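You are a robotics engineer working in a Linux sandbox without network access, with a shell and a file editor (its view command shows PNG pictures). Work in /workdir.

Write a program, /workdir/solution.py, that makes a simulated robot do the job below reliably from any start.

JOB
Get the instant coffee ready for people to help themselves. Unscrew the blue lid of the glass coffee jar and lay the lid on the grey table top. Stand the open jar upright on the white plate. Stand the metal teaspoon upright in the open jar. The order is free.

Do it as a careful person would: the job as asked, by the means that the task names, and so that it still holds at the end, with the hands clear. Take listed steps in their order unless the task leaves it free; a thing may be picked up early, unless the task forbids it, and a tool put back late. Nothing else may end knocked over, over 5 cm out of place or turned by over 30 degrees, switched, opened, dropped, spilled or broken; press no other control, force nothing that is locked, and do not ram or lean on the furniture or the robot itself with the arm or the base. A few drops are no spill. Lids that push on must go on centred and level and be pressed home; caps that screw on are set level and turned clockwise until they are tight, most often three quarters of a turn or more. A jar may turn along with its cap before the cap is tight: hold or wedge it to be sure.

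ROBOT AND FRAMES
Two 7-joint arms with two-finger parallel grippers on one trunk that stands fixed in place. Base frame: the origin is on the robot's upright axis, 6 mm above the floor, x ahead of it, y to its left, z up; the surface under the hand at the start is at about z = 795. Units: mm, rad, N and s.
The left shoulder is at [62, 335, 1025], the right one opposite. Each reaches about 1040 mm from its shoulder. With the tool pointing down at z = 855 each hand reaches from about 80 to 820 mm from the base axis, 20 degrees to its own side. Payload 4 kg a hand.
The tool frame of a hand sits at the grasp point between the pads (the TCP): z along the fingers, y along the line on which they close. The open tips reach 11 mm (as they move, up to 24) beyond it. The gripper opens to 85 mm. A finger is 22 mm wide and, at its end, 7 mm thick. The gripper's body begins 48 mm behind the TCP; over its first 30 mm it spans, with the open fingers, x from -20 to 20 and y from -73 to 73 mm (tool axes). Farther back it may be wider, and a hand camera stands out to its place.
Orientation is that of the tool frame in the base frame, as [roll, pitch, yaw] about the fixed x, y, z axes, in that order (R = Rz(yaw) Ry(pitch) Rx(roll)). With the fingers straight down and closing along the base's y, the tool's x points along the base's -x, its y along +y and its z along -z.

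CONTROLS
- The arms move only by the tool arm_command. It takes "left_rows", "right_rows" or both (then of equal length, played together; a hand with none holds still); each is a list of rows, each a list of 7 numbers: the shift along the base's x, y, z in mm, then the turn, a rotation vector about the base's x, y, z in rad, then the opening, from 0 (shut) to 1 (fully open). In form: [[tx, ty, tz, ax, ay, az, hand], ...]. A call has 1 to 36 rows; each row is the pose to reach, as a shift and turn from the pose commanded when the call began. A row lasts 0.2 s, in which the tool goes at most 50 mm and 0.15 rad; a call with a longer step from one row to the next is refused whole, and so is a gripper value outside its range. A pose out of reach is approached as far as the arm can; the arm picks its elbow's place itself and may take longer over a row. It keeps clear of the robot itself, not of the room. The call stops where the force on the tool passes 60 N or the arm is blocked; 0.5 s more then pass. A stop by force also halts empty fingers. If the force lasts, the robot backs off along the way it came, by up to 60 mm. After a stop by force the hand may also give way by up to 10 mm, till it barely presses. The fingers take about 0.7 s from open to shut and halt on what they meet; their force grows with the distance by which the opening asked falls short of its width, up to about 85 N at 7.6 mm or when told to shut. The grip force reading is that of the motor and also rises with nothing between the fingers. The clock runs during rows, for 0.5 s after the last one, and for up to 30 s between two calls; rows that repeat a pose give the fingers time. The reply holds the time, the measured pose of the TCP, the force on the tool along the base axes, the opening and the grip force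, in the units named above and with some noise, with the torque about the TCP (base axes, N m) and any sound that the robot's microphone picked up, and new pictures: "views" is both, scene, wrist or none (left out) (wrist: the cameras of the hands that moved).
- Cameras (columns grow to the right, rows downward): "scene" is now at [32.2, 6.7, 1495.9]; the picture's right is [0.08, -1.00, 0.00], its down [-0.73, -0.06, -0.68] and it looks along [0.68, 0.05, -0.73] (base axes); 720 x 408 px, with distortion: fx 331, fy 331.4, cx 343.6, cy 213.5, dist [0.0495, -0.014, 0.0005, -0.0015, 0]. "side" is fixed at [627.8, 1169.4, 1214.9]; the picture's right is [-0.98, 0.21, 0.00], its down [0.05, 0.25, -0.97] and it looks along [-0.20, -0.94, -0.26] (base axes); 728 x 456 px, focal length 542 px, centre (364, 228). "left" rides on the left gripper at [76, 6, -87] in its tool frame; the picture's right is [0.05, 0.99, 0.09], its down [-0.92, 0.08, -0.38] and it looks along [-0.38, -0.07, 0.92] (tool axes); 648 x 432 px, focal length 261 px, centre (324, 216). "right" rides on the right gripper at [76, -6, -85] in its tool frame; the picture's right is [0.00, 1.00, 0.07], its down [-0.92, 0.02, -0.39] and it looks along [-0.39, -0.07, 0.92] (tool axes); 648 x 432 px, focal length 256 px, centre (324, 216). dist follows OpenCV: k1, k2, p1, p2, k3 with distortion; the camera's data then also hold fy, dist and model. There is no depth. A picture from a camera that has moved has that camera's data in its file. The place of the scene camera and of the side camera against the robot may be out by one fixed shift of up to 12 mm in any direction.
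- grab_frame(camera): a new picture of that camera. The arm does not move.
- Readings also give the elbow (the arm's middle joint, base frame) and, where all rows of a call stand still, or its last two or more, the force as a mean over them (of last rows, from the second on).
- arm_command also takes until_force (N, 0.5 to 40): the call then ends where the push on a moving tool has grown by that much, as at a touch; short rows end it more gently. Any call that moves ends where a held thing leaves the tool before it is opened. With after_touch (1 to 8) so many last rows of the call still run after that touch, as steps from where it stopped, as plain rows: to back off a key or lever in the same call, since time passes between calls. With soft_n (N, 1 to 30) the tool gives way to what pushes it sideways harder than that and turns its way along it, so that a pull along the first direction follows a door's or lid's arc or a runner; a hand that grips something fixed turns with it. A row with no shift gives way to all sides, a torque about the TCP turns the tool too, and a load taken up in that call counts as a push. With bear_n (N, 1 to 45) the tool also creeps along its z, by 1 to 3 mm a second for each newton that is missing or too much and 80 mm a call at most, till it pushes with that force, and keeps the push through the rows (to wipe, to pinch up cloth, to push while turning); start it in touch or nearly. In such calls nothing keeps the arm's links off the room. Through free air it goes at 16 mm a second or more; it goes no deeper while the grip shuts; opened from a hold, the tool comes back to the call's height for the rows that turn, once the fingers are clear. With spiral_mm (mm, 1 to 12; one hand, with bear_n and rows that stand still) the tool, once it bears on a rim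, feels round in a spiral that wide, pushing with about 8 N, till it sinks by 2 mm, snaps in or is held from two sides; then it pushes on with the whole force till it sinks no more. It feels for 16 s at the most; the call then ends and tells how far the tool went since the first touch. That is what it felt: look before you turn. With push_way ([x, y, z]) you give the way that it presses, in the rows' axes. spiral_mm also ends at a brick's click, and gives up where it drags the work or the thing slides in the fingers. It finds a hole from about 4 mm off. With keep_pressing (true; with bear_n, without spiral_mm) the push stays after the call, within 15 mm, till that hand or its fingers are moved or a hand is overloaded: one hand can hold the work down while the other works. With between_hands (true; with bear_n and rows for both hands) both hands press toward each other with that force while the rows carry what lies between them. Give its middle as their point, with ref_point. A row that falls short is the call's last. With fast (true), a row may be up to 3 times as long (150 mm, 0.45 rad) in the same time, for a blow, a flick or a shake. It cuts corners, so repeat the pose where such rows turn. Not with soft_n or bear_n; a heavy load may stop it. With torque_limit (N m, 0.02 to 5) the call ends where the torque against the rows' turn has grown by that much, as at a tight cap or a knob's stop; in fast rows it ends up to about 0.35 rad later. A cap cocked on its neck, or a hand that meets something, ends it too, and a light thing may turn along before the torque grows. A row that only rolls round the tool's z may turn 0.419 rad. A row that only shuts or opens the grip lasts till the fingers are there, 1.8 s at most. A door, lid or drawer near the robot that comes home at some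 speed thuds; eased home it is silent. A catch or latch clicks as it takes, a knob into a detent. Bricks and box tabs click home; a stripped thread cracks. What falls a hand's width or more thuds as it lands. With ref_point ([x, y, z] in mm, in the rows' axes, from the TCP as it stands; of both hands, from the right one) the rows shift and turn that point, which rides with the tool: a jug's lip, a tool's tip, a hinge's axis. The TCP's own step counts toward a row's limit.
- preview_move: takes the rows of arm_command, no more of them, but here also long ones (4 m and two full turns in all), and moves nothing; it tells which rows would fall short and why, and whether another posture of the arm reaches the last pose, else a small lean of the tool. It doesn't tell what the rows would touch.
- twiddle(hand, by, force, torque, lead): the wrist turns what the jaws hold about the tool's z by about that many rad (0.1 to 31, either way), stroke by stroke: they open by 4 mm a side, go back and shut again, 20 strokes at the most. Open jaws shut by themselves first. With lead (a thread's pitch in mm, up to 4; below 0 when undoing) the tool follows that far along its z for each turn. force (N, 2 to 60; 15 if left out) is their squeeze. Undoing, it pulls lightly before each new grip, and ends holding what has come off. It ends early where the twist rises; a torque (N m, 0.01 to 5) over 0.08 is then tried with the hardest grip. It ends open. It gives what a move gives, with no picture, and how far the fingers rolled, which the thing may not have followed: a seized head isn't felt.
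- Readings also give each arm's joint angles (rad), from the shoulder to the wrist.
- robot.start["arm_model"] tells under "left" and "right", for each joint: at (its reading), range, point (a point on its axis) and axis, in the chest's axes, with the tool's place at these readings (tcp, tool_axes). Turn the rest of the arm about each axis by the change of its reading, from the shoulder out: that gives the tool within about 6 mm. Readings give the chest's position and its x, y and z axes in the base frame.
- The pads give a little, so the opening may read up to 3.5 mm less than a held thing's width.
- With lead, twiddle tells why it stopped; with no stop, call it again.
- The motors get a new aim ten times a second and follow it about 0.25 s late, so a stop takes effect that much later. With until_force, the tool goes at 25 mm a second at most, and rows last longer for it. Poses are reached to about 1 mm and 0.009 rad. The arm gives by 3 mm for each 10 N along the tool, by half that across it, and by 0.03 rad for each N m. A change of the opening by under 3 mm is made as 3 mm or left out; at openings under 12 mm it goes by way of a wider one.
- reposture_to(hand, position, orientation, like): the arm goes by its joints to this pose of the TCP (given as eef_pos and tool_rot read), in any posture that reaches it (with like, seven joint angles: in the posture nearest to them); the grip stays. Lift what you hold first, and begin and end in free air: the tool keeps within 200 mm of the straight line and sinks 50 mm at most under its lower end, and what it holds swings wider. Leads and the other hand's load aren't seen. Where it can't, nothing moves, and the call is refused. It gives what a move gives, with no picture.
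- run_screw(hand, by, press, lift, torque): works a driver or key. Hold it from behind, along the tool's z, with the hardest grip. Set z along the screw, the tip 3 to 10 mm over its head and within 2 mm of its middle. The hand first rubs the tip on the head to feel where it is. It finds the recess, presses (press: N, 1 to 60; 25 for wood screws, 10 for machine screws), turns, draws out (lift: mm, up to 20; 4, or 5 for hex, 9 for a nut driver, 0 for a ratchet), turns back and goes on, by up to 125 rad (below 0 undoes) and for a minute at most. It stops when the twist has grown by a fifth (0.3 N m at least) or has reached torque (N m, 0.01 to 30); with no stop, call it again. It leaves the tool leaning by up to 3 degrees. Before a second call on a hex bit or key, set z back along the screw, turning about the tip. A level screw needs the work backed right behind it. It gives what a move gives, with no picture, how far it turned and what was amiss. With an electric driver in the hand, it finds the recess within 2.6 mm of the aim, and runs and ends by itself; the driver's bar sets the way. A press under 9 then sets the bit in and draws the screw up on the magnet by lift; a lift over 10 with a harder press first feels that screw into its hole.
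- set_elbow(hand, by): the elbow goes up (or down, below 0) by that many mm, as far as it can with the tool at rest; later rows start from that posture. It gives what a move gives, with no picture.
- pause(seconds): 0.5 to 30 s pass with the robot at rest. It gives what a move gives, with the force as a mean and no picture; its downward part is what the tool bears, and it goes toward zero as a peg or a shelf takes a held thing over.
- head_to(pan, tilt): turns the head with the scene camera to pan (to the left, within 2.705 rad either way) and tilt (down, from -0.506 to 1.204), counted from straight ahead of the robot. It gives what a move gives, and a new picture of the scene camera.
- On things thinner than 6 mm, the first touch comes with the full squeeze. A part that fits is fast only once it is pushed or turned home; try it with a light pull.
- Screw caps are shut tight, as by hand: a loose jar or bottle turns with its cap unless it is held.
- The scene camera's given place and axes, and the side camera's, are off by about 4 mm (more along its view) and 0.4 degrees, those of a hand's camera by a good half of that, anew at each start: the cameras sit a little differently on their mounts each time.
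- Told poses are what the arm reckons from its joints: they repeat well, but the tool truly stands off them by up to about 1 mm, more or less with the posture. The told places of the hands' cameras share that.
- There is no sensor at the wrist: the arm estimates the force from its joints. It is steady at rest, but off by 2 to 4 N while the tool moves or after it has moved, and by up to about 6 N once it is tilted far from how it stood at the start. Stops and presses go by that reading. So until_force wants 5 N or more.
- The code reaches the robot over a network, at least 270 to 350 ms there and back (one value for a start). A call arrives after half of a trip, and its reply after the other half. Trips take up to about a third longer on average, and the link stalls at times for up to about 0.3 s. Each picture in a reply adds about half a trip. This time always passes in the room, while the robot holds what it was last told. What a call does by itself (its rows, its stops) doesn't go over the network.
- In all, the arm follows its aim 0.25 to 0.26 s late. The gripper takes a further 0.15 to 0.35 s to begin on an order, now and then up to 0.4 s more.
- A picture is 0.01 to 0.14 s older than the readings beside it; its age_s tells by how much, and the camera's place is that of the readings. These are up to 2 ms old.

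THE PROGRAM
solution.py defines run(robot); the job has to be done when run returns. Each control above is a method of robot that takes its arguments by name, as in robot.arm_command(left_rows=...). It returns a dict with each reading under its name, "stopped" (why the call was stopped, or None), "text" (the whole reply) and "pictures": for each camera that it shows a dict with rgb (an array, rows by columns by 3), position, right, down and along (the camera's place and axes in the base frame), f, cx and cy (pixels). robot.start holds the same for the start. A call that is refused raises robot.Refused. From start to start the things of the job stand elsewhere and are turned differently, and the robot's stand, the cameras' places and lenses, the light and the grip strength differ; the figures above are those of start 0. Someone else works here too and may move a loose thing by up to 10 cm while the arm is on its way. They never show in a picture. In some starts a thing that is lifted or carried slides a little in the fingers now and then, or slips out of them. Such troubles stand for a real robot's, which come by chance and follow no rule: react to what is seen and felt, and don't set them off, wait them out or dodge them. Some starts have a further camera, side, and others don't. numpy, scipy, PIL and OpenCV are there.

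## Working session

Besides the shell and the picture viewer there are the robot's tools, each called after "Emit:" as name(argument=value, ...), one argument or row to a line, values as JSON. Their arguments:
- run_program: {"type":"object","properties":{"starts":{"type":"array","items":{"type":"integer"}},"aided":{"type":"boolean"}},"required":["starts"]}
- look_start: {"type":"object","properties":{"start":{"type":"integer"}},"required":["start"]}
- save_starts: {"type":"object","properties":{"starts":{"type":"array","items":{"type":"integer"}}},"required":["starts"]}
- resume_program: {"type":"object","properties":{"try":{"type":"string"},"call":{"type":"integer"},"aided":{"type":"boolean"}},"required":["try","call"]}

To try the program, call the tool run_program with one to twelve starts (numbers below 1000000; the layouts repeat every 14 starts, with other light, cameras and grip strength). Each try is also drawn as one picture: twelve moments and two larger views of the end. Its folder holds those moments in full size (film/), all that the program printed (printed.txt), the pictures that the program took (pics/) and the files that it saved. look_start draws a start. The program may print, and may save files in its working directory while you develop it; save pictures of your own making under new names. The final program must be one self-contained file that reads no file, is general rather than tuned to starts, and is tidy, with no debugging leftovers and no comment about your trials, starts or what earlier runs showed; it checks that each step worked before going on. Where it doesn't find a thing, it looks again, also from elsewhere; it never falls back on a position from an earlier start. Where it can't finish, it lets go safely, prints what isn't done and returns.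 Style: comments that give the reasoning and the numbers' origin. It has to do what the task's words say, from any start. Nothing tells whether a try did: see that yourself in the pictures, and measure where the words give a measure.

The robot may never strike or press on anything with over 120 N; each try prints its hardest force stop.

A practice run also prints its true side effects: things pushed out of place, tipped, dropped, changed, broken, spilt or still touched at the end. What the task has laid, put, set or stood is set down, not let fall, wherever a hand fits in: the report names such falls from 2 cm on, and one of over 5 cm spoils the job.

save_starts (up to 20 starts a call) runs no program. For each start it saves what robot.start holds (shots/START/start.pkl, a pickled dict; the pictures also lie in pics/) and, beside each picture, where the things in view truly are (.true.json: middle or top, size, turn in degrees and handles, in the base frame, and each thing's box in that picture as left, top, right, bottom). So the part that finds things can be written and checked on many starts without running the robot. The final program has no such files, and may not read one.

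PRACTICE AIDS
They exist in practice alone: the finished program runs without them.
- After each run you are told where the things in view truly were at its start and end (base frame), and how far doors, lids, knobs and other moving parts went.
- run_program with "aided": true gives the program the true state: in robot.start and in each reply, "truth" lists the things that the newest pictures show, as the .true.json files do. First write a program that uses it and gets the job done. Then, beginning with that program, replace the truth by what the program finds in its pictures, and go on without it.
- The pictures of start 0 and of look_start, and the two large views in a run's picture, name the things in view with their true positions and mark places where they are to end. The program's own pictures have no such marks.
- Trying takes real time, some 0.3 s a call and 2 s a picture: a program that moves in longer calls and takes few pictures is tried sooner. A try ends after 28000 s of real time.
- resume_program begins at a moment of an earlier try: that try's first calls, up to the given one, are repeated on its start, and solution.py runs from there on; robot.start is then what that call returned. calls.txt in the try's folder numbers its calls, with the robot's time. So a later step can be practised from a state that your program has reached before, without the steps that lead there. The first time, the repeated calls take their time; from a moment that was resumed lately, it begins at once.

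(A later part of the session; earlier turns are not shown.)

View /tmp/a.png

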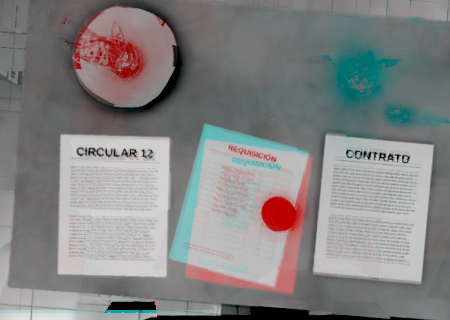

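```bash
cd /workdir && cat src/p4_job.py
```

```text
# ---------------------------------------------------------------------------------------------
# What is known of the table
# ---------------------------------------------------------------------------------------------

# Where the hands survey from, as (x, |y|, forward tilt), 400 mm over the top. Even with the narrowest
# lens, each place on the table then shows in two to six pictures. The last is also where they rest.
STANDS = ((330, 170, 0.35), (520, 150, 0.6), (700, 260, 0.65), (490, 450, 0.5))
# Offsets (x, |y|) of the stands for looking again, when something was not found.
ELSEWHERE = ((0, 0), (-30, 110), (35, 30), (-50, 60))


def stand_pose(hand, stand, offset=(0, 0)):
    x, y, tilt = stand
    position = (x + offset[0], SIDE[hand] * (y + offset[1]), TABLE_GUESS + 400)
    return make_pose(position, (np.sin(tilt), 0, -np.cos(tilt)), heading(0))


def from_line(points, start, end):
    """Distance, as seen from above, of points from the stretch between two places."""
    way = (end - start)[:2]
    share = np.clip((points - start)[..., :2] @ way / max(way @ way, 1), 0, 1)
    return apart(points, start[:2] + share[..., None] * way)


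def cheapest(costs):
    """Up to 60 points of AREA, 15 mm apart at least, by rising cost."""
    for _ in range(60):
        if np.isfinite(costs.min()):
            spot = AREA.reshape(-1, 3)[np.argmin(costs)]
            costs[apart(AREA, spot) < 15] = np.inf
            yield spot


class Scene:
    """Feet of the round things, poses of mug and spoon (None if not found), and maps over AREA."""

    def __init__(self, rig):
        self.rig = rig
        self.table = self.plate = self.jar = self.lid = self.mug = self.spoon = None
        self.inside = None  # distance inside the table's outline
        self.ground = None  # AREA at the height of the table or, where that stands, half that of the plate
        self.room = None  # radius of bare top round each cell
        self.ever_room = 0.0  # the same, at its largest so far: it tells what the lid now covers
        self.not_bare = []  # places that looked bare but did not feel so
        self.spoons = []  # all that looks like the spoon from afar, the likeliest first
        self.missed_pinches = []  # where the fingers went down without getting it
        self.jar_unseen = None  # where a close look last failed to make out the jar
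        self.poor_surveys = 0
        self.begun = self.lid_laid = self.spoon_in_jar = False

    def survey(self, spoon_wanted):
        rig, shots = self.rig, []
        for stand in STANDS:
            for hand in SIDE:
                rig.travel(hand, stand_pose(hand, stand, ELSEWHERE[self.poor_surveys % len(ELSEWHERE)]))
            shots += [(hand, rig.shoot(hand)) for hand in SIDE]
        if self.table is None:
            for hand in SIDE:
                rig.camera_error[hand] = camera_error([(shot[0], shot[2]) for name, shot in shots if name == hand])
        views = [rig.look(hand, shot) for hand, shot in shots]
        # The head's camera is too far out to measure by, but its angle helps to rule things out.
        self.read(views, rig.look("scene"), spoon_wanted)
        if any(thing is None for thing in [self.plate, self.jar, self.lid] + [self.spoon] * spoon_wanted):
            self.poor_surveys += 1
        self.publish()

    def read(self, views, head_view, spoon_wanted):
        if self.table is None or self.poor_surveys and not self.begun:
            self.table = table_height(views, TABLE_GUESS)
            self.inside = find_table_top(views, head_view, self.table, STANDS[-1][0] * heading(0))
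            lid = find_lid(views, self.inside > 10, [self.table + LID_SEAT])
            if lid is not None:  # the lid on the jar is nearer to the cameras and tells the height twice as well
                self.table = (self.table + 2 * (lid[2] - LID_SEAT)) / 3
        where, all_views = self.inside > 10, views + [head_view]

        self.plate = find_plate(views, where, self.table)
        on_plate = np.zeros_like(where) if self.plate is None else apart(AREA, self.plate) < PLATE_RADIUS
        self.ground = AREA + (self.table + PLATE_HEIGHT / 2 * on_plate[..., None]) * UP
        self.mug = find_mug(all_views, where, self.table)
        self.lid = find_lid(views, where, self.table + np.array([0, PLATE_HEIGHT, LID_SEAT]))

        def foot_under(point):
            return np.append(point[:2], self.table + PLATE_FLOOR * on_plate[cell_of(point)])

        if self.lid is not None and self.lid[2] > self.table + LID_SEAT / 2:
            jar = self.lid
        else:
            if self.lid is not None:  # from above, it is a dark disc like the jar
                where = where & (apart(AREA, self.lid) > 2 * LID_RADIUS)
            jar = find_jar(all_views, where, self.table)
            if jar is None:
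                jar = find_clear_jar(all_views, where, self.table + PLATE_FLOOR)
            else:
                jar, _ = fit_outline(views, "coffee_or_label", JAR_PROFILE, foot_under(jar), FOOT_SEARCH[1:])
        self.jar = None if jar is None else foot_under(jar)

        tall = [SHAPES[name] + foot for name, foot in (("jar", self.jar), ("lid", self.lid)) if foot is not None]
        tall += [] if self.mug is None else [placed(self.mug, SHAPES["mug"])]
        for view in views:
            view.hide(tall)
        self.room = bare_room(views, self.table, self.inside > 0)
        if self.plate is not None:
            self.room = np.minimum(self.room, apart(AREA, self.plate) - PLATE_RADIUS)
        self.ever_room = np.maximum(self.ever_room, self.room)

        spoons = find_spoons(views, self.inside > 10, self.ground) if spoon_wanted else []
        self.spoons = [pose for pose, score in spoons[:4] if score > 0.02]
        self.spoon = self.spoons[0] if self.spoons else None

    def publish(self):
        """Tell the rig what stands in its way. The mug gets 8 mm extra, since it is never seen closely."""
        obstacles = [("table", self.table * UP, np.inf, 0), ("trunk and head", np.zeros(3), 130, np.inf),
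                     ("plate", self.plate, PLATE_RADIUS, PLATE_HEIGHT),
                     ("jar", self.jar, JAR_RADIUS, LID_SEAT + LID_HEIGHT),
                     ("lid", None if self.jar_shut() else self.lid, LID_RADIUS, LID_HEIGHT)]
        if self.mug is not None:
            handle = placed(self.mug, (MUG_RADIUS + MUG_HANDLE / 2, 0, 0))
            obstacles += [("mug", self.mug[:3, 3], MUG_RADIUS + 8, MUG_HEIGHT),
                          ("mug", handle, MUG_HANDLE / 2 + 8, MUG_HEIGHT - 10)]
        self.rig.obstacles = [one for one in obstacles if one[1] is not None and not self.rig.holder(one[0])]

    def put_jar(self, foot):
        if self.jar_shut():
            self.lid = self.lid + foot - self.jar
        self.jar = foot
        self.publish()

    def confirms_jar(self, seen, within):
        """Whether a close look agrees with the survey; if not, that calls for a new survey.

        One picture may fail against a difficult background. So where the new survey has found
        the jar in the same place again, the survey holds.
        """
        if seen is not None and apart(seen, self.jar) < within:
            return True
        if self.jar_unseen is None or apart(self.jar_unseen, self.jar) > 10:
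            self.jar_unseen = self.jar
            raise Setback("the jar is not where it was")
        return False

    def jar_shut(self):
        return self.jar is not None and self.lid is not None and apart(self.lid, self.jar) < JAR_RADIUS

    def on_plate(self, foot, within=PLATE_RADIUS):
        return self.plate is not None and apart(foot, self.plate) < within

    def lid_on_table(self):
        """A lid that has only fallen there has not been laid down."""
        return (self.lid_laid and self.lid is not None and self.lid[2] < self.table + 12
                and self.ever_room[cell_of(self.lid)] > LID_RADIUS - 8)

    def misses_near(self, point, radius):
        return sum(apart(tips, point) < radius for tips in self.missed_pinches)

    def from_spoon(self, points):
        if self.spoon is None:
            return np.inf
        return from_line(points, *placed(self.spoon, [(-SPOON_LENGTH / 2, 0, 0), (SPOON_LENGTH / 2, 0, 0)]))


# ---------------------------------------------------------------------------------------------
# The lid
# ---------------------------------------------------------------------------------------------

def lid_grips(rig, hand, lid):
    """Top grips on the lid, those with the camera outward first. The tips end 7 mm over its edge."""
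    outward = bearing(rig.outward(hand, lid))
    return [make_pose(lid + (7 + tip_reach(2 * LID_RADIUS)) * UP, -UP, heading(outward + yaw))
            for yaw in sorted(np.arange(-2, 2.1, 0.4), key=abs)]


def lid_reach(rig, scene, hand, lid):
    """A pose over a lying lid and one that grips it, or None. Leant by 0.2 rad at most, the
    lid's middle has 6 mm to settle."""
    under = ("table", "lid", "plate") if scene.on_plate(lid) else ("table", "lid")
    for grip in sorted(lid_grips(rig, hand, lid), key=lambda grip: np.linalg.norm(turn_between(rig.tool(hand), grip))):
        grip = rig.leaning(hand, grip, 0.2, lid)
        poses = [rig.above(hand, grip, 60), grip]
        postures = rig.feasible(hand, poses, FULL_OPENING, 8, under)
        if postures and rig.arm_gap(hand, postures, FULL_OPENING) > 35:
            return poses
    return None


def lid_spot_costs(rig, scene, hand, jar):
    """Over AREA: how bad a place each cell is for the lid, while the jar stands at the given foot."""
    room = np.minimum(scene.room, apart(AREA, jar) - 2 * JAR_RADIUS)
    reach = apart(AREA, rig.arms[hand].shoulder)
    off_way = from_line(AREA, jar, scene.plate)
    costs = (10 * np.maximum(0, LID_RADIUS + 20 - room)  # well clear of sheets and the table's edge
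             + 2 * np.maximum(0, reach - 700)  # beyond that the hand has to lean
             + 4 * np.maximum(0, 100 - scene.from_spoon(AREA))  # fingers need room beside the spoon
             + np.maximum(0, 90 - off_way)  # the jar should not pass over it
             + 0.3 * apart(AREA, jar) + np.maximum(0, 100 - scene.inside)  # a short way, and far from the floor
             + 0.5 * from_line(AREA, scene.jar, scene.plate))  # far off, a blank pad can pass for table
    return np.where((room > LID_RADIUS + 2) & (reach < 775), costs, np.inf)


def lay_lid(rig, scene):
    hand = rig.holder("lid")
    if not hand:
        raise Setback("the lid has slipped out")
    costs = lid_spot_costs(rig, scene, hand, scene.jar)
    for place in scene.not_bare:
        costs[apart(AREA, place) < 150] = np.inf
    for spot in cheapest(costs):
        spot = spot + scene.table * UP
        poses = lid_reach(rig, scene, hand, spot)
        if poses is None:
            continue
        # Across at about the height that it has, and then straight down.
        height = np.clip(rig.held(hand)[2, 3] - scene.table + 10, 60, JAR_HEIGHT + 50)
        rig.travel(hand, rig.above(hand, poses[1], height))
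        rig.move(hand, [rig.above(hand, poses[1], level) for level in np.linspace(height, 45, 4)[1:]], 30.0)
        # Should the lid slide up between the pads as it lands, the tips feel the table 7 mm later.
        touched = rig.move(hand, [poses[1], shift(-22 * UP) @ poses[1]], 2.0, TOUCH_FORCE)
        if touched and rig.tool(hand)[2, 3] < poses[1][2, 3] + 18:  # a slide in the fingers may explain 18
            rig.release(hand)
            scene.lid, scene.lid_laid = spot, True
            scene.publish()
            rig.move(hand, poses[:1])
            return
        scene.not_bare.append(spot)
        costs[apart(AREA, spot) < 150] = np.inf
        rig.move(hand, poses[:1])
    raise Setback("no bare table top for the lid is within reach")


def move_lid(rig, scene):
    """Lay the lid on bare table top, from the hand or from where it has come to lie."""
    if not rig.holder("lid"):
        near, far = sorted(SIDE, key=lambda hand: apart(scene.lid, rig.arms[hand].shoulder))
        hand = near if lid_reach(rig, scene, near, scene.lid) else far

        def plan():
            return lid_reach(rig, scene, hand, scene.lid)

        def see():
            return find_lid([rig.look(hand)], around(scene.lid), [scene.lid[2]])

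        poses = close_in(rig, scene, hand, "lid", plan, see)
        rig.move(hand, poses, 5.0, TOUCH_FORCE)  # the plate's rim may stop a finger up to 10 mm short
        if rig.tool(hand)[2, 3] > poses[1][2, 3] + 10 or not rig.take(hand, "lid", shift(scene.lid)):
            raise Setback("the fingers did not get round the lid")
        scene.publish()
        rig.move(hand, poses[:1])
    lay_lid(rig, scene)


def unscrew(rig, scene, hand):
    """Take the lid off the jar, which stands on its foot in the other hand's grip."""
    def plan():
        for grip in lid_grips(rig, hand, scene.lid):
            poses = [rig.above(hand, grip, 70), rig.above(hand, grip, 30), rig.leaning(hand, grip, 0.03)]
            if rig.feasible(hand, poses, FULL_OPENING, 8):
                return poses
        return None

    def see():
        view = rig.look(hand, rig.shoot(hand, [hand]))  # the other hand is behind the lid
        return find_lid([view], apart(AREA, scene.lid) < 30, [scene.lid[2]])

    poses = close_in(rig, scene, hand, "lid", plan, see)
    rig.move(hand, poses[1:2])
    if rig.move(hand, poses[2:], 5.0, TOUCH_FORCE):
        raise Setback("the fingers met the lid's top")
    for _ in range(3):
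        # The thread takes about one turn. The torque lets a tight lid be tried with the hardest grip.
        rig.call("twiddle", hand=hand, by=-9, force=40, torque=3, lead=-3)
        seat = rig.tool(hand)
        if not rig.take(hand, "lid", shift(scene.lid + seat[:3, 3] - poses[2][:3, 3])):
            raise Setback("the fingers have lost the lid")
        # A lid that is still on its thread holds the hand back within a few mm.
        if not rig.move(hand, [rig.above(hand, seat, 20)], 3.0, 2 * TOUCH_FORCE):
            rig.move(hand, [rig.above(hand, seat, 45)])
            scene.lid = None
            return
        rig.move(hand, [seat])
        rig.release(hand, 2 * LID_RADIUS + 9)
    raise Setback("the lid does not come off")


def close_in(rig, scene, hand, name, plan, see):
    """Go to the first of the planned poses and look at the thing from there, until it is where the
    plan took it to be. Gives the poses planned for where it was seen last."""
    settled = False
    for _ in range(5):
        poses = plan()
        if poses is None:
            raise Setback(f"the {hand} hand cannot get at the {name}")
        if settled:
            return poses
        rig.travel(hand, poses[0])
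        seen = see()
        if seen is None:
            raise Setback(f"the {name} is not where it was")
        settled = np.linalg.norm(seen - getattr(scene, name)) < 12
        setattr(scene, name, seen)
< truncated lines 302-576 >
...ble + height + np.sin(slope) * SPOON_LENGTH / 2)
        spoon = make_pose(middle, UP * np.cos(slope) - toward * np.sin(slope), along)
        offer, grip = spoon @ np.linalg.inv(spoon_in_tool), spoon @ handle_grip(angle, SIDE[taker])
        giving, taking = [offer, backed(offer, 100)], [backed(grip, 100), grip]
        if (rig.gap(placed(spoon, SHAPES["spoon"]), ("table",)) > 35 and
                rig.feasible(giver, giving, BITE_OPENING, 35) and rig.feasible(taker, taking, BITE_OPENING, 35)):
            return giving, taking
    return None


def grip_angle(rig, scene, hand):
    """The least angle between fingers and handle with which the hand reaches into the jar; or None."""
    return next((angle for angle in (0, 0.1, 0.2, 0.3, 0.4)
                 if insertion(rig, hand, scene.jar + 8 * rig.outward(hand, scene.jar),
                              np.linalg.inv(handle_grip(angle, SIDE[hand])))), None)


def pinch_opening(spoon_in_tool):
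    """What leaves each finger 7 mm beside the handle or the bowl, whichever lies between them."""
    place = placed(np.linalg.inv(spoon_in_tool), tip_reach(0) * UP)[0] + SPOON_LENGTH / 2
    return 22 if place < SPOON_NECK else 43


def pinches(rig, scene, hand):
    """Ways to pick the spoon up, as (effort, poses from above down), the least effort first. After
    two misses at one place, the others get their turn."""
    floor = scene.spoon[2, 3]
    under = ("table", "plate") if floor > scene.table + 1 else ("table",)
    ways = []
    for place, drawback in PINCHES.items():
        spot = placed(scene.spoon, (place - SPOON_LENGTH / 2, 0, 0))
        drawback += 4 * (scene.misses_near(spot, 20) // 2)
        ways += [(lean + drawback, lean, spot) for lean in np.arange(0, 0.56, 0.05)]
    for effort, lean, spot in sorted(ways, key=lambda way: way[0]):
        across = bearing(rig.outward(hand, spot)) + np.pi / 2
        grips = [turn(-lean * heading(across + aside), spot)
                 @ backed(make_pose(spot, -UP, facing * scene.spoon[:3, 0]), tip_reach(0))
                 for facing in (1, -1) for aside in np.arange(8 if lean else 1) * np.pi / 4]
        for grip in sorted(grips, key=lambda grip: rig.strain(hand, [grip])):
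            opening = pinch_opening(np.linalg.solve(grip, scene.spoon))
            lowest = placed(grip, np.vstack(hand_parts(opening)))[:, 2].min()
            grip = shift((floor - lowest) * UP) @ grip  # a leaning hand lands on a corner
            poses = [rig.leaning(hand, backed(grip, 90), 0.5), shift(20 * UP) @ grip, grip]
            if rig.feasible(hand, poses, opening, 2, under) and rig.feasible(hand, poses[:1], FULL_OPENING, 15):
                yield effort, poses


def best_pinch(rig, scene, hand):
    """Effort and poses of the hand's best way to pick the spoon up. A pinch that it cannot be passed on
    from means laying it down again first, which counts as much as 2 rad of lean."""
    angle, best = grip_angle(rig, scene, OTHER[hand]), (np.inf, None)
    for effort, poses in pinches(rig, scene, hand):
        if effort > best[0]:
            break
        if handover(rig, scene, hand, np.linalg.solve(poses[-1], scene.spoon), angle, 14):
            return effort + angle, poses
        best = min(best, (effort + 2, poses), key=lambda option: option[0])
    return best


def reach_spoon(rig, scene):
    """Bring the better placed hand over the spoon. Gives the hand and the poses down to the pinch."""
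    effort, hand = min((best_pinch(rig, scene, hand)[0], hand) for hand in SIDE)
    if not np.isfinite(effort):
        raise Setback("no hand can get at the spoon")

    def plan():
        return best_pinch(rig, scene, hand)[1]

    def see():  # from here print scores about 0.03, the spoon on print 0.04 or more, on bare top 0.08 or more
        spot = scene.spoon[:3, 3]
        for pose, score in find_spoons([rig.look(hand)], around(spot) & (scene.inside > 0), scene.ground):
            if score > (0.037 if apart(pose[:3, 3], spot) < 10 or scene.on_plate(spot) else 0.06):
                return pose
        return None

    rig.travel(OTHER[hand], stand_pose(OTHER[hand], STANDS[-1]))
    return hand, close_in(rig, scene, hand, "spoon", plan, see)


def pick_spoon(rig, scene):
    # What has been missed three times may be print, so the next likeliest then gets its turn.
    for scene.spoon in sorted(scene.spoons, key=lambda spoon: scene.misses_near(spoon[:3, 3], SPOON_LENGTH / 2) // 3):
        try:
            hand, (over, near, grip) = reach_spoon(rig, scene)
            break
        except Setback as setback:
            print("Setback:", setback)
    else:
        raise Setback("the spoon was not picked up")
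    tips = placed(grip, tip_reach(0) * UP)
    # The tips shut just clear of the table. After a miss they brush it: on its face, the spoon lies lower.
    clearance = -1 if scene.misses_near(tips, 20) else 1.5
    scene.missed_pinches.append(tips)
    rig.grip(hand, pinch_opening(np.linalg.solve(grip, scene.spoon)))
    rig.travel(hand, over)
    rig.move(hand, between(over, near, 4)[2:3], 25.0)
    if rig.move(hand, [near], 4.0, TOUCH_FORCE) or not rig.feel(hand, -36 * UP):
        raise Setback("the fingers did not find the table beside the spoon")
    rig.move(hand, [shift(clearance * UP) @ rig.tool(hand)])
    if not rig.take(hand, "spoon", scene.spoon):
        raise Setback("the fingers missed the spoon")
    scene.missed_pinches.pop()
    rig.move(hand, [near, over], 20.0)


def lay_spoon(rig, scene, hand):
    """Lay the spoon down where the hand that is farther from the jar can pinch it from straight above."""
    shoulder = max((arm.shoulder for arm in rig.arms.values()), key=lambda shoulder: apart(scene.jar, shoulder))
    place, facing = rig.held(hand)[:3, 3], bearing(rig.held(hand)[:, 0])
    costs = apart(AREA, place) + 5 * np.maximum(0, apart(AREA, shoulder) - 680) + 5 * np.maximum(0, 30 - scene.room)
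    costs[(scene.inside < 90) | (apart(AREA, place) < 50)] = np.inf
    for _, foot, radius, _ in rig.obstacles[1:]:
        costs[apart(AREA, foot) < radius + SPOON_LENGTH / 2 + 10] = np.inf
    for spot, yaw in itertools.product(cheapest(costs), sorted(np.arange(-3, 3, 0.5), key=abs)):
        spoon = shift(spot + scene.table * UP) @ turn((facing + yaw) * UP)
        grip = spoon @ np.linalg.inv(rig.loads[hand][1])
        over, near = rig.above(hand, grip, 90), shift(20 * UP) @ grip
        if rig.feasible(hand, [over, near, grip], BITE_OPENING, 15):
            rig.travel(hand, over)
            if not rig.move(hand, [near], 4.0, TOUCH_FORCE):
                rig.feel(hand, -36 * UP)
            rig.release(hand, BITE_OPENING)
            rig.move(hand, [near, over], 20.0)
            return
    raise Setback("there is no room to lay the spoon down")


def pass_spoon(rig, giver, giving, taking):
    """Tells whether the other hand got the handle. Either way, the empty hand then goes to rest."""
    taker, (offer, away), (ready, grip) = OTHER[giver], giving, taking
    rig.travel(giver, offer)
    rig.grip(taker, BITE_OPENING)
    rig.travel(taker, ready)
    rig.move(taker, [backed(grip, BITE + 15)], 25.0)
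    passed = not rig.move(taker, [grip], 5.0, TOUCH_FORCE) and rig.take(taker, "spoon", rig.held(giver))
    empty, way_out = (giver, away) if passed else (taker, ready)
    rig.release(empty, BITE_OPENING)
    rig.move(empty, [way_out], 20.0)
    rig.travel(empty, stand_pose(empty, STANDS[-1]))
    return passed


def sight_spoon(rig, hand):
    """The spoon may have swung between the pads, so the other hand looks at its face."""
    other, spoon = OTHER[hand], rig.held(hand)
    pivot = np.array([(BITE - SPOON_LENGTH) / 2, 0, 0])

    def see(view):  # the right swing scores 0.07 or more, the others under 0.05
        fits = [fit_spoon([view], spoon @ turn(swing * UP, pivot)) for swing in np.arange(-0.6, 0.61, 0.15)]
        note("held", [(np.linalg.solve(spoon, pose)[:2, 3], score) for pose, score in fits])
        pose, score = max(fits, key=lambda fit: fit[1])
        return pose if score > 0.06 else None

    face = spoon[:3, 2] * np.sign(spoon[:3, 2] @ -rig.outward(other, spoon[:3, 3]))
    seen = watch(rig, other, spoon[:3, 3], bearing(face), (0.6, 0.35, 0.9), (200, 280, 360), see)
    if seen is not None:  # a slide along the handle is left out: it is the hand that must stop at the rim
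        slide = (placed(np.linalg.solve(seen, spoon), pivot) - pivot) * heading(0)
        rig.loads[hand] = ("spoon", np.linalg.solve(rig.tool(hand), seen @ shift(slide)))


def sight_mouth(rig, scene, hand):
    """Check that the jar is under the spoon. This look and the survey are each good to about 4 mm."""
    seen = find_clear_jar([rig.look(hand)], apart(AREA, scene.jar) < JAR_RADIUS, scene.jar[2])
    if scene.confirms_jar(seen, 9):
        scene.put_jar((seen + scene.jar) / 2)
        note("close_in", "jar", scene)


def lower_spoon(rig, scene, hand, poses):
    if rig.move(hand, poses[1:2], 4.0, TOUCH_FORCE):
        raise Setback("the spoon met the jar's rim")
    sight_mouth(rig, scene, hand)
    scene.spoon_in_jar = True  # with its bowl in the mouth, it can slip nowhere else
    # A touch near the end is the jar's floor. Before that it is the coffee, which gets a second push.
    for _ in range(2):
        below = [pose for pose in poses[2:] if pose[2, 3] < rig.tool(hand)[2, 3]]
        if not rig.move(hand, below, 4.0, 5) or rig.tool(hand)[2, 3] < poses[-1][2, 3] + 25:
            rig.release(hand, 10)  # wider than 16 mm, the fingers would press on the neck
            return
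    raise Setback("the spoon did not go down into the jar")


def stand_spoon(rig, scene, hand):
    def plan():
        poses = insertion(rig, hand, scene.jar, rig.loads[hand][1]) if rig.holder("spoon") else None
        if poses is None:
            raise Setback("the spoon cannot be brought over the jar")
        return poses

    rig.travel(hand, plan()[0])
    sight_spoon(rig, hand)
    sight_mouth(rig, scene, hand)
    poses = plan()
    rig.move(hand, poses[:1], 10.0)
    try:
        lower_spoon(rig, scene, hand, poses)
    finally:  # out by the same way, with the spoon if it is still held
        scene.spoon_in_jar &= not rig.holder("spoon")
        rig.move(hand, [pose for pose in poses[:0:-1] if pose[2, 3] > rig.tool(hand)[2, 3]] + poses[:1], 8.0)


def serve_spoon(rig, scene):
    if not rig.holder("spoon"):
        pick_spoon(rig, scene)
    hand = rig.holder("spoon")
    if hand and rig.loads[hand][1][2, 0] < 0.7:  # it lies across the fingers, not along them
        poses = handover(rig, scene, hand, rig.loads[hand][1], grip_angle(rig, scene, OTHER[hand]), 8)
        if poses is None or not pass_spoon(rig, hand, *poses):
            lay_spoon(rig, scene, hand)
            raise Setback("the spoon could not be passed on as it was held")
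    if not rig.holder("spoon"):
        raise Setback("the spoon has slipped out")
    stand_spoon(rig, scene, rig.holder("spoon"))


# ---------------------------------------------------------------------------------------------
# The job
# ---------------------------------------------------------------------------------------------

ROUNDS = 20
TRIES = 8  # for each step


def clear_hands(rig, scene):
    """From any state to the hands at rest. The jar is set down; a lid or spoon stays in hand."""
    hands = sorted(SIDE, key=lambda hand: -rig.tool(hand)[2, 3])  # the upper one first
    for hand in hands:
        if rig.holder("jar") == hand:
            set_jar_down(rig, scene, hand, scene.table)
            rig.release(hand)
        elif hand not in rig.loads and rig.asked[hand] == 0:
            rig.release(hand, FULL_OPENING if rig.width(hand) > 40 else rig.width(hand) + 10)
        if scene.table is not None:
            scene.publish()
        if min(rig.gap(np.vstack(rig.parts(hand)[:-1])), rig.arm_gap(hand, [rig.angles(hand)])) < 30:
            way_out = (rig.leaning(hand, backed(rig.tool(hand), distance), 0.3) for distance in (80, 60, 40, 20))
            rig.move(hand, [next((pose for pose in way_out if pose is not None), rig.tool(hand))], 15.0)
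    for hand in hands:
        rig.travel(hand, stand_pose(hand, STANDS[-1]))
        if hand not in rig.loads and rig.width(hand) < FULL_OPENING - 1:
            rig.release(hand)


def missing_steps(rig, scene):
    """What is not done, each with its step, or with None where the step cannot be begun.
    A thing that is still in hand is dealt with first."""
    found = scene.jar is not None and scene.plate is not None
    opened = found and not scene.jar_shut()
    lid_loose = opened and scene.lid is not None
    plate_free = found and not (lid_loose and scene.on_plate(scene.lid))
    served = opened and scene.on_plate(scene.jar, WELL_PLAY)
    steps = (
        ("lid", "the lid was not laid on the table top", scene.lid_on_table(), lid_loose, move_lid),
        ("jar", "the jar does not stand open on the plate", served, plate_free, serve_jar),
        ("spoon", "the spoon was not stood in the jar", scene.spoon_in_jar, served and scene.spoons, serve_spoon))
    return {text: step if opened and rig.holder(name) or ready and not rig.loads else None
            for name, text, done, ready, step in steps if not done}


def put_down_loads(rig, scene):
    """On giving up: lower whatever is still in hand until it touches, and let go there."""
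    for hand in list(rig.loads):
        rest = rig.tool(hand)
        rig.move(hand, [shift((scene.table - rest[2, 3]) * UP) @ rest], 5.0, TOUCH_FORCE)
        rig.release(hand)
        rig.move(hand, [rest])


def run(robot):
    rig = Rig(robot)
    scene = Scene(rig)
    rig.call("head_to", pan=0.0, tilt=0.95)  # the whole table is then in the head's picture
    missing, tried = {"the table could not be surveyed": None}, []
    for round_number in range(ROUNDS):
        try:
            clear_hands(rig, scene)
            scene.survey(not scene.spoon_in_jar and not rig.holder("spoon"))
            note("survey", scene)
            missing = missing_steps(rig, scene)
            if not missing:
                print("Done: the lid lies on the table, and the jar stands on the plate with the spoon in it.")
                return
            ready = [step for step in missing.values() if step and tried.count(step) < TRIES]
            step = min(ready, key=tried.count, default=None)
            tried.append(step)
            if round_number == ROUNDS - 1 or tried[-len(ELSEWHERE):] == [None] * len(ELSEWHERE):
                break  # no round is left to check a step, or no survey from any stand has shown a way on
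            if step:
                step(rig, scene)
        except (Setback, robot.Refused) as setback:
            print("Setback:", setback)
    for last_resort in (put_down_loads, clear_hands):
        try:
            last_resort(rig, scene)
        except (Setback, robot.Refused) as setback:
            print("Setback:", setback)
    print("Not done:", "; ".join(missing))
```

```bash
cd /workdir && cat src/p3_motion.py; cat mk.sh fin.sh ed.py
```

```text
# ---------------------------------------------------------------------------------------------
# Moving
# ---------------------------------------------------------------------------------------------

TOUCH_FORCE = 6  # just over the 2 to 4 N by which the force reading drifts in motion
SHAPES = {  # points on each thing, in its own frame
    "jar": rings([(JAR_RADIUS, z) for z in (0, 40, 80, 125)] + [(LID_RADIUS, LID_SEAT + LID_HEIGHT)]),
    "lid": rings([(LID_RADIUS, 0), (LID_RADIUS, LID_HEIGHT)]),
    "mug": np.vstack([rings([(MUG_RADIUS, 0), (MUG_RADIUS, MUG_HEIGHT)]),
                      grid([MUG_RADIUS + MUG_HANDLE], [-10, 10], [15, MUG_HEIGHT]).reshape(-1, 3)]),
    "spoon": np.array([(x - SPOON_LENGTH / 2, side * y, z) for x, y, z in SPOON_SHAPE for side in (-1, 1)]),
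}
GRIP_WIDTHS = {"jar": (69, 83.5), "lid": (57, 70), "spoon": (1.2, 33)}  # readings that mean "held"


class Setback(Exception):
    """A step did not work out. The hands let go, and the table is surveyed anew."""


def between(start, end, count):
    """So many poses on the straight way from one pose to another, the last being the end."""
    move, spin = end[:3, 3] - start[:3, 3], turn_between(start, end)
    return [shift(move * t) @ turn(spin * t, start[:3, 3]) @ start for t in np.arange(1, count + 1) / count]


class Rig:
    """The robot with its last readings, what its hands hold and what they must keep clear of."""

    def __init__(self, robot):
        self.robot, self.state = robot, robot.start
        self.arms = {hand: Arm(robot.start, hand) for hand in SIDE}
        self.asked = {hand: self.width(hand) for hand in SIDE}
        self.camera_error = {hand: np.zeros(3) for hand in SIDE}
        self.loads = {}  # hand: (name of the thing, its pose in the tool frame)
        # Upright cylinders as (name, foot, radius, height). Until the first survey the jar
        # could stand anywhere on a top whose height is known only roughly.
        self.obstacles = [("table", TABLE_GUESS * UP, np.inf, JAR_HEIGHT + 50)]

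    def call(self, control, **arguments):
        self.state = getattr(self.robot, control)(**arguments)
        return self.state["stopped"]

    def tool(self, hand):
        pose = shift(self.state[hand + "_eef_pos"])
        pose[:3, :3] = Rotation.from_euler("xyz", self.state[hand + "_tool_rot"]).as_matrix()
        return pose

    def angles(self, hand):
        return np.array(self.state[hand + "_joint angles"])

    def width(self, hand):
        return self.state[hand + "_grip_width"]

    def held(self, hand):
        """The pose of what the hand holds."""
        if hand not in self.loads:
            raise Setback(f"the {hand} hand has lost what it held")
        return self.tool(hand) @ self.loads[hand][1]

    def holder(self, name):
        """The hand that holds the thing, or None. The fingers' opening tells if it has slipped out."""
        for hand, (load, _) in list(self.loads.items()):
            if not GRIP_WIDTHS[load][0] < self.width(hand) < GRIP_WIDTHS[load][1]:
                del self.loads[hand]
        return next((hand for hand, (load, _) in self.loads.items() if load == name), None)

    def parts(self, hand, angles=None, opening=None, loaded=False):
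        """The arm as clouds of points, by default as it stands and without its load."""
        on_tool = hand_parts(round(self.width(hand) if opening is None else opening))
        if loaded and hand in self.loads:
            on_tool = on_tool + [placed(self.loads[hand][1], SHAPES[self.loads[hand][0]])]
        return self.arms[hand].parts(self.angles(hand) if angles is None else angles, on_tool)

    def shoot(self, camera, arms_in_front=SIDE):
        """A new picture, the parts of the robot that may show in it, and the tool that it rides on."""
        picture = self.robot.grab_frame(camera=camera)["pictures"][camera]
        screens = [part for hand in arms_in_front for part in self.parts(hand)
                   if np.linalg.norm(part.mean(0) - picture["position"]) > 40]  # not its own housing
        return picture, screens, self.tool(camera) if camera in SIDE else np.eye(4)

    def look(self, camera, shot=None):
        picture, screens, tool = shot or self.shoot(camera)
        return View(picture, screens, tool[:3, :3] @ self.camera_error.get(camera, np.zeros(3)))

    def gap(self, points, ignore=()):
        """The least distance from the points to an obstacle."""
        return min([np.maximum(apart(points, foot) - radius, points[..., 2] - foot[2] - height).min()
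                    for name, foot, radius, height in self.obstacles if name not in ignore], default=np.inf)

    def arm_gap(self, hand, postures, opening=None):
        """The least distance from the arm in these postures to the other arm, loads included."""
        other = cKDTree(np.vstack(self.parts(OTHER[hand], loaded=True)))
        points = np.vstack([part for angles in postures for part in self.parts(hand, angles, opening, True)])
        return other.query(points, distance_upper_bound=150)[0].min()

    def feasible(self, hand, poses, opening, margin, ignore=("table",), coming_from=None):
        """The arm's postures in the poses, if it reaches them all and keeps the margin; else None."""
        postures = self.arms[hand].follow(poses, coming_from)
        if postures and all(self.gap(np.vstack(self.parts(hand, one, opening)), ignore) > margin for one in postures):
            return postures
        return None

    def strain(self, hand, poses, coming_from=None):
        """How near the poses take the joints to the ends of their ranges; inf if out of reach."""
        arm = self.arms[hand]
        postures = arm.follow(poses, coming_from)
        if postures is None:
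            return np.inf
        return np.mean(((2 * np.array(postures) - arm.low - arm.high) / (arm.high - arm.low)) ** 4)

    def outward(self, hand, point):
        return heading(bearing(point - self.arms[hand].shoulder))

    def leaning(self, hand, pose, most, pivot=None):
        """The pose, leant about the pivot toward the shoulder no more than its reach needs; or None."""
        pivot = pose[:3, 3] if pivot is None else pivot
        axis = np.cross(self.outward(hand, pivot), UP)
        options = (turn(axis * lean, pivot) @ pose for lean in np.arange(0, most + 1e-6, 0.025))
        return next((option for option in options if self.arms[hand].solve(option, any_roll=True) is not None), None)

    def above(self, hand, pose, height):
        return None if pose is None else self.leaning(hand, shift(height * UP) @ pose, 0.5)

    def move(self, hand, poses, step=40.0, force=None):
        """Go through the poses in straight rows. With a force, tells whether a touch ended the move."""
        if any(pose is None for pose in poses):
            raise Setback("a move is out of reach")
        path = [self.tool(hand)]
        for pose in poses:
            rows = max(np.linalg.norm(pose[:3, 3] - path[-1][:3, 3]) / step,
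                       np.linalg.norm(turn_between(path[-1], pose)) / 0.12, 1)
            path += between(path[-1], pose, int(np.ceil(rows)))
        for first in range(1, len(path), 36):
            start, opening = self.tool(hand), min(self.asked[hand] / FULL_OPENING, 1)
            rows = [np.r_[pose[:3, 3] - start[:3, 3], turn_between(start, pose), opening].tolist()
                    for pose in path[first:first + 36]]
            stopped = self.call("arm_command", **{hand + "_rows": rows}, **({"until_force": force} if force else {}))
            if stopped and force and "force" in stopped:
                return True
            if stopped:
                raise Setback(stopped)
        if np.linalg.norm(self.tool(hand)[:3, 3] - path[-1][:3, 3]) > 8:
            raise Setback(f"the {hand} hand fell short of its aim")
        return False

    def feel(self, hand, way, force=TOUCH_FORCE):
        """Creep along a vector and tell whether the hand met something. At 2 mm a row, the stop's
        delay of 0.25 s adds under 10 N."""
        return self.move(hand, [shift(way) @ self.tool(hand)], 2.0, force)

    def grip(self, hand, opening):
        self.asked[hand] = opening
        self.call("arm_command", **{hand + "_rows": [[0.0] * 6 + [float(opening) / FULL_OPENING]] * 2})

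    def take(self, hand, name, pose):
        """Shut the fingers on a thing at that pose, and tell by their opening whether they have it."""
        self.grip(hand, 0)
        if GRIP_WIDTHS[name][0] < self.width(hand) < GRIP_WIDTHS[name][1]:
            self.loads[hand] = (name, np.linalg.solve(self.tool(hand), pose))
        return hand in self.loads

    def release(self, hand, opening=FULL_OPENING):
        self.grip(hand, opening)
        self.loads.pop(hand, None)

    def travel(self, hand, pose):
        """Go to a pose by the joints. Where something is in the way, the whole arm is raised about
        its shoulder at one end of the way or both, which is within reach from any posture."""
        arm, start = self.arms[hand], self.angles(hand)
        goal = None if pose is None else arm.solve(pose)
        if goal is None:
            raise Setback(f"the {hand} hand cannot reach its aim")
        if np.allclose(self.tool(hand)[:3], pose[:3], atol=(0.02, 0.02, 0.02, 2)) and start[5] * goal[5] > 0:
            return

        def steps(a, b):
            return np.linspace(a, b, 2 + int(np.abs((b - a) * (12, 12, 8, 10, 4, 6, 3)).max()))[1:]

        def slack(postures):
            """By how much the arm keeps over 35 mm from things and 50 mm from the other arm."""
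            return min(min(self.gap(np.vstack(self.parts(hand, angles, loaded=True))) for angles in postures) - 35,
                       self.arm_gap(hand, postures) - 50)

        enough = min(0, slack([start, goal]) - 2)
        raised, best = -arm.signs * np.eye(7)[1], (-np.inf, None)
        for first, last in sorted(itertools.product((0, 0.15, 0.35, 0.6), repeat=2), key=sum):
            route = [start] + [start + first * raised] * (first > 0) + [goal + last * raised] * (last > 0) + [goal]
            best = max(best, (slack(np.vstack([steps(*leg) for leg in zip(route, route[1:])])), route),
                       key=lambda option: option[0])
            if best[0] >= enough:
                break
        if best[0] < min(enough, -20):
            raise Setback(f"the {hand} arm has no clear way")
        for angles in [angles for leg in zip(best[1], best[1][1:]) for angles in arm.stages(*leg)]:
            aim = arm.chain(angles)[1]
            try:
                stopped = self.call("reposture_to", hand=hand, position=aim[:3, 3].tolist(), like=angles.tolist(),
                                    orientation=Rotation.from_matrix(aim[:3, :3]).as_euler("xyz").tolist())
                if stopped:
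                    raise Setback(stopped)
            except self.robot.Refused:  # it wants more room between the hands than rows do
                self.move(hand, [arm.chain(step)[1] for step in steps(self.angles(hand), angles)])
#!/bin/sh
cd /workdir; cat src/p[0-9]*.py dev/wrap.py > solution.py; python -m py_compile solution.py
#!/bin/sh
cd /workdir; cat src/p[0-9]*.py | grep -v '^ *note(' > solution.py; python -m py_compile solution.py; awk 'length>120{print FILENAME": "FNR": "length}' solution.py; python -m pyflakes solution.py 2>/dev/null; wc -l solution.py
def sub(p,*pairs):
    s=open('/workdir/'+p).read()
    for a,b in zip(pairs[::2],pairs[1::2]):
        assert s.count(a)==1,(s.count(a),a); s=s.replace(a,b)
    open('/workdir/'+p,'w').write(s)
def block(p,a,b,new):
    s=open('/workdir/'+p).read(); i=s.index(a); j=s.index(b,i+1) if b else len(s)
    open('/workdir/'+p,'w').write(s[:i]+new+s[j:])
```

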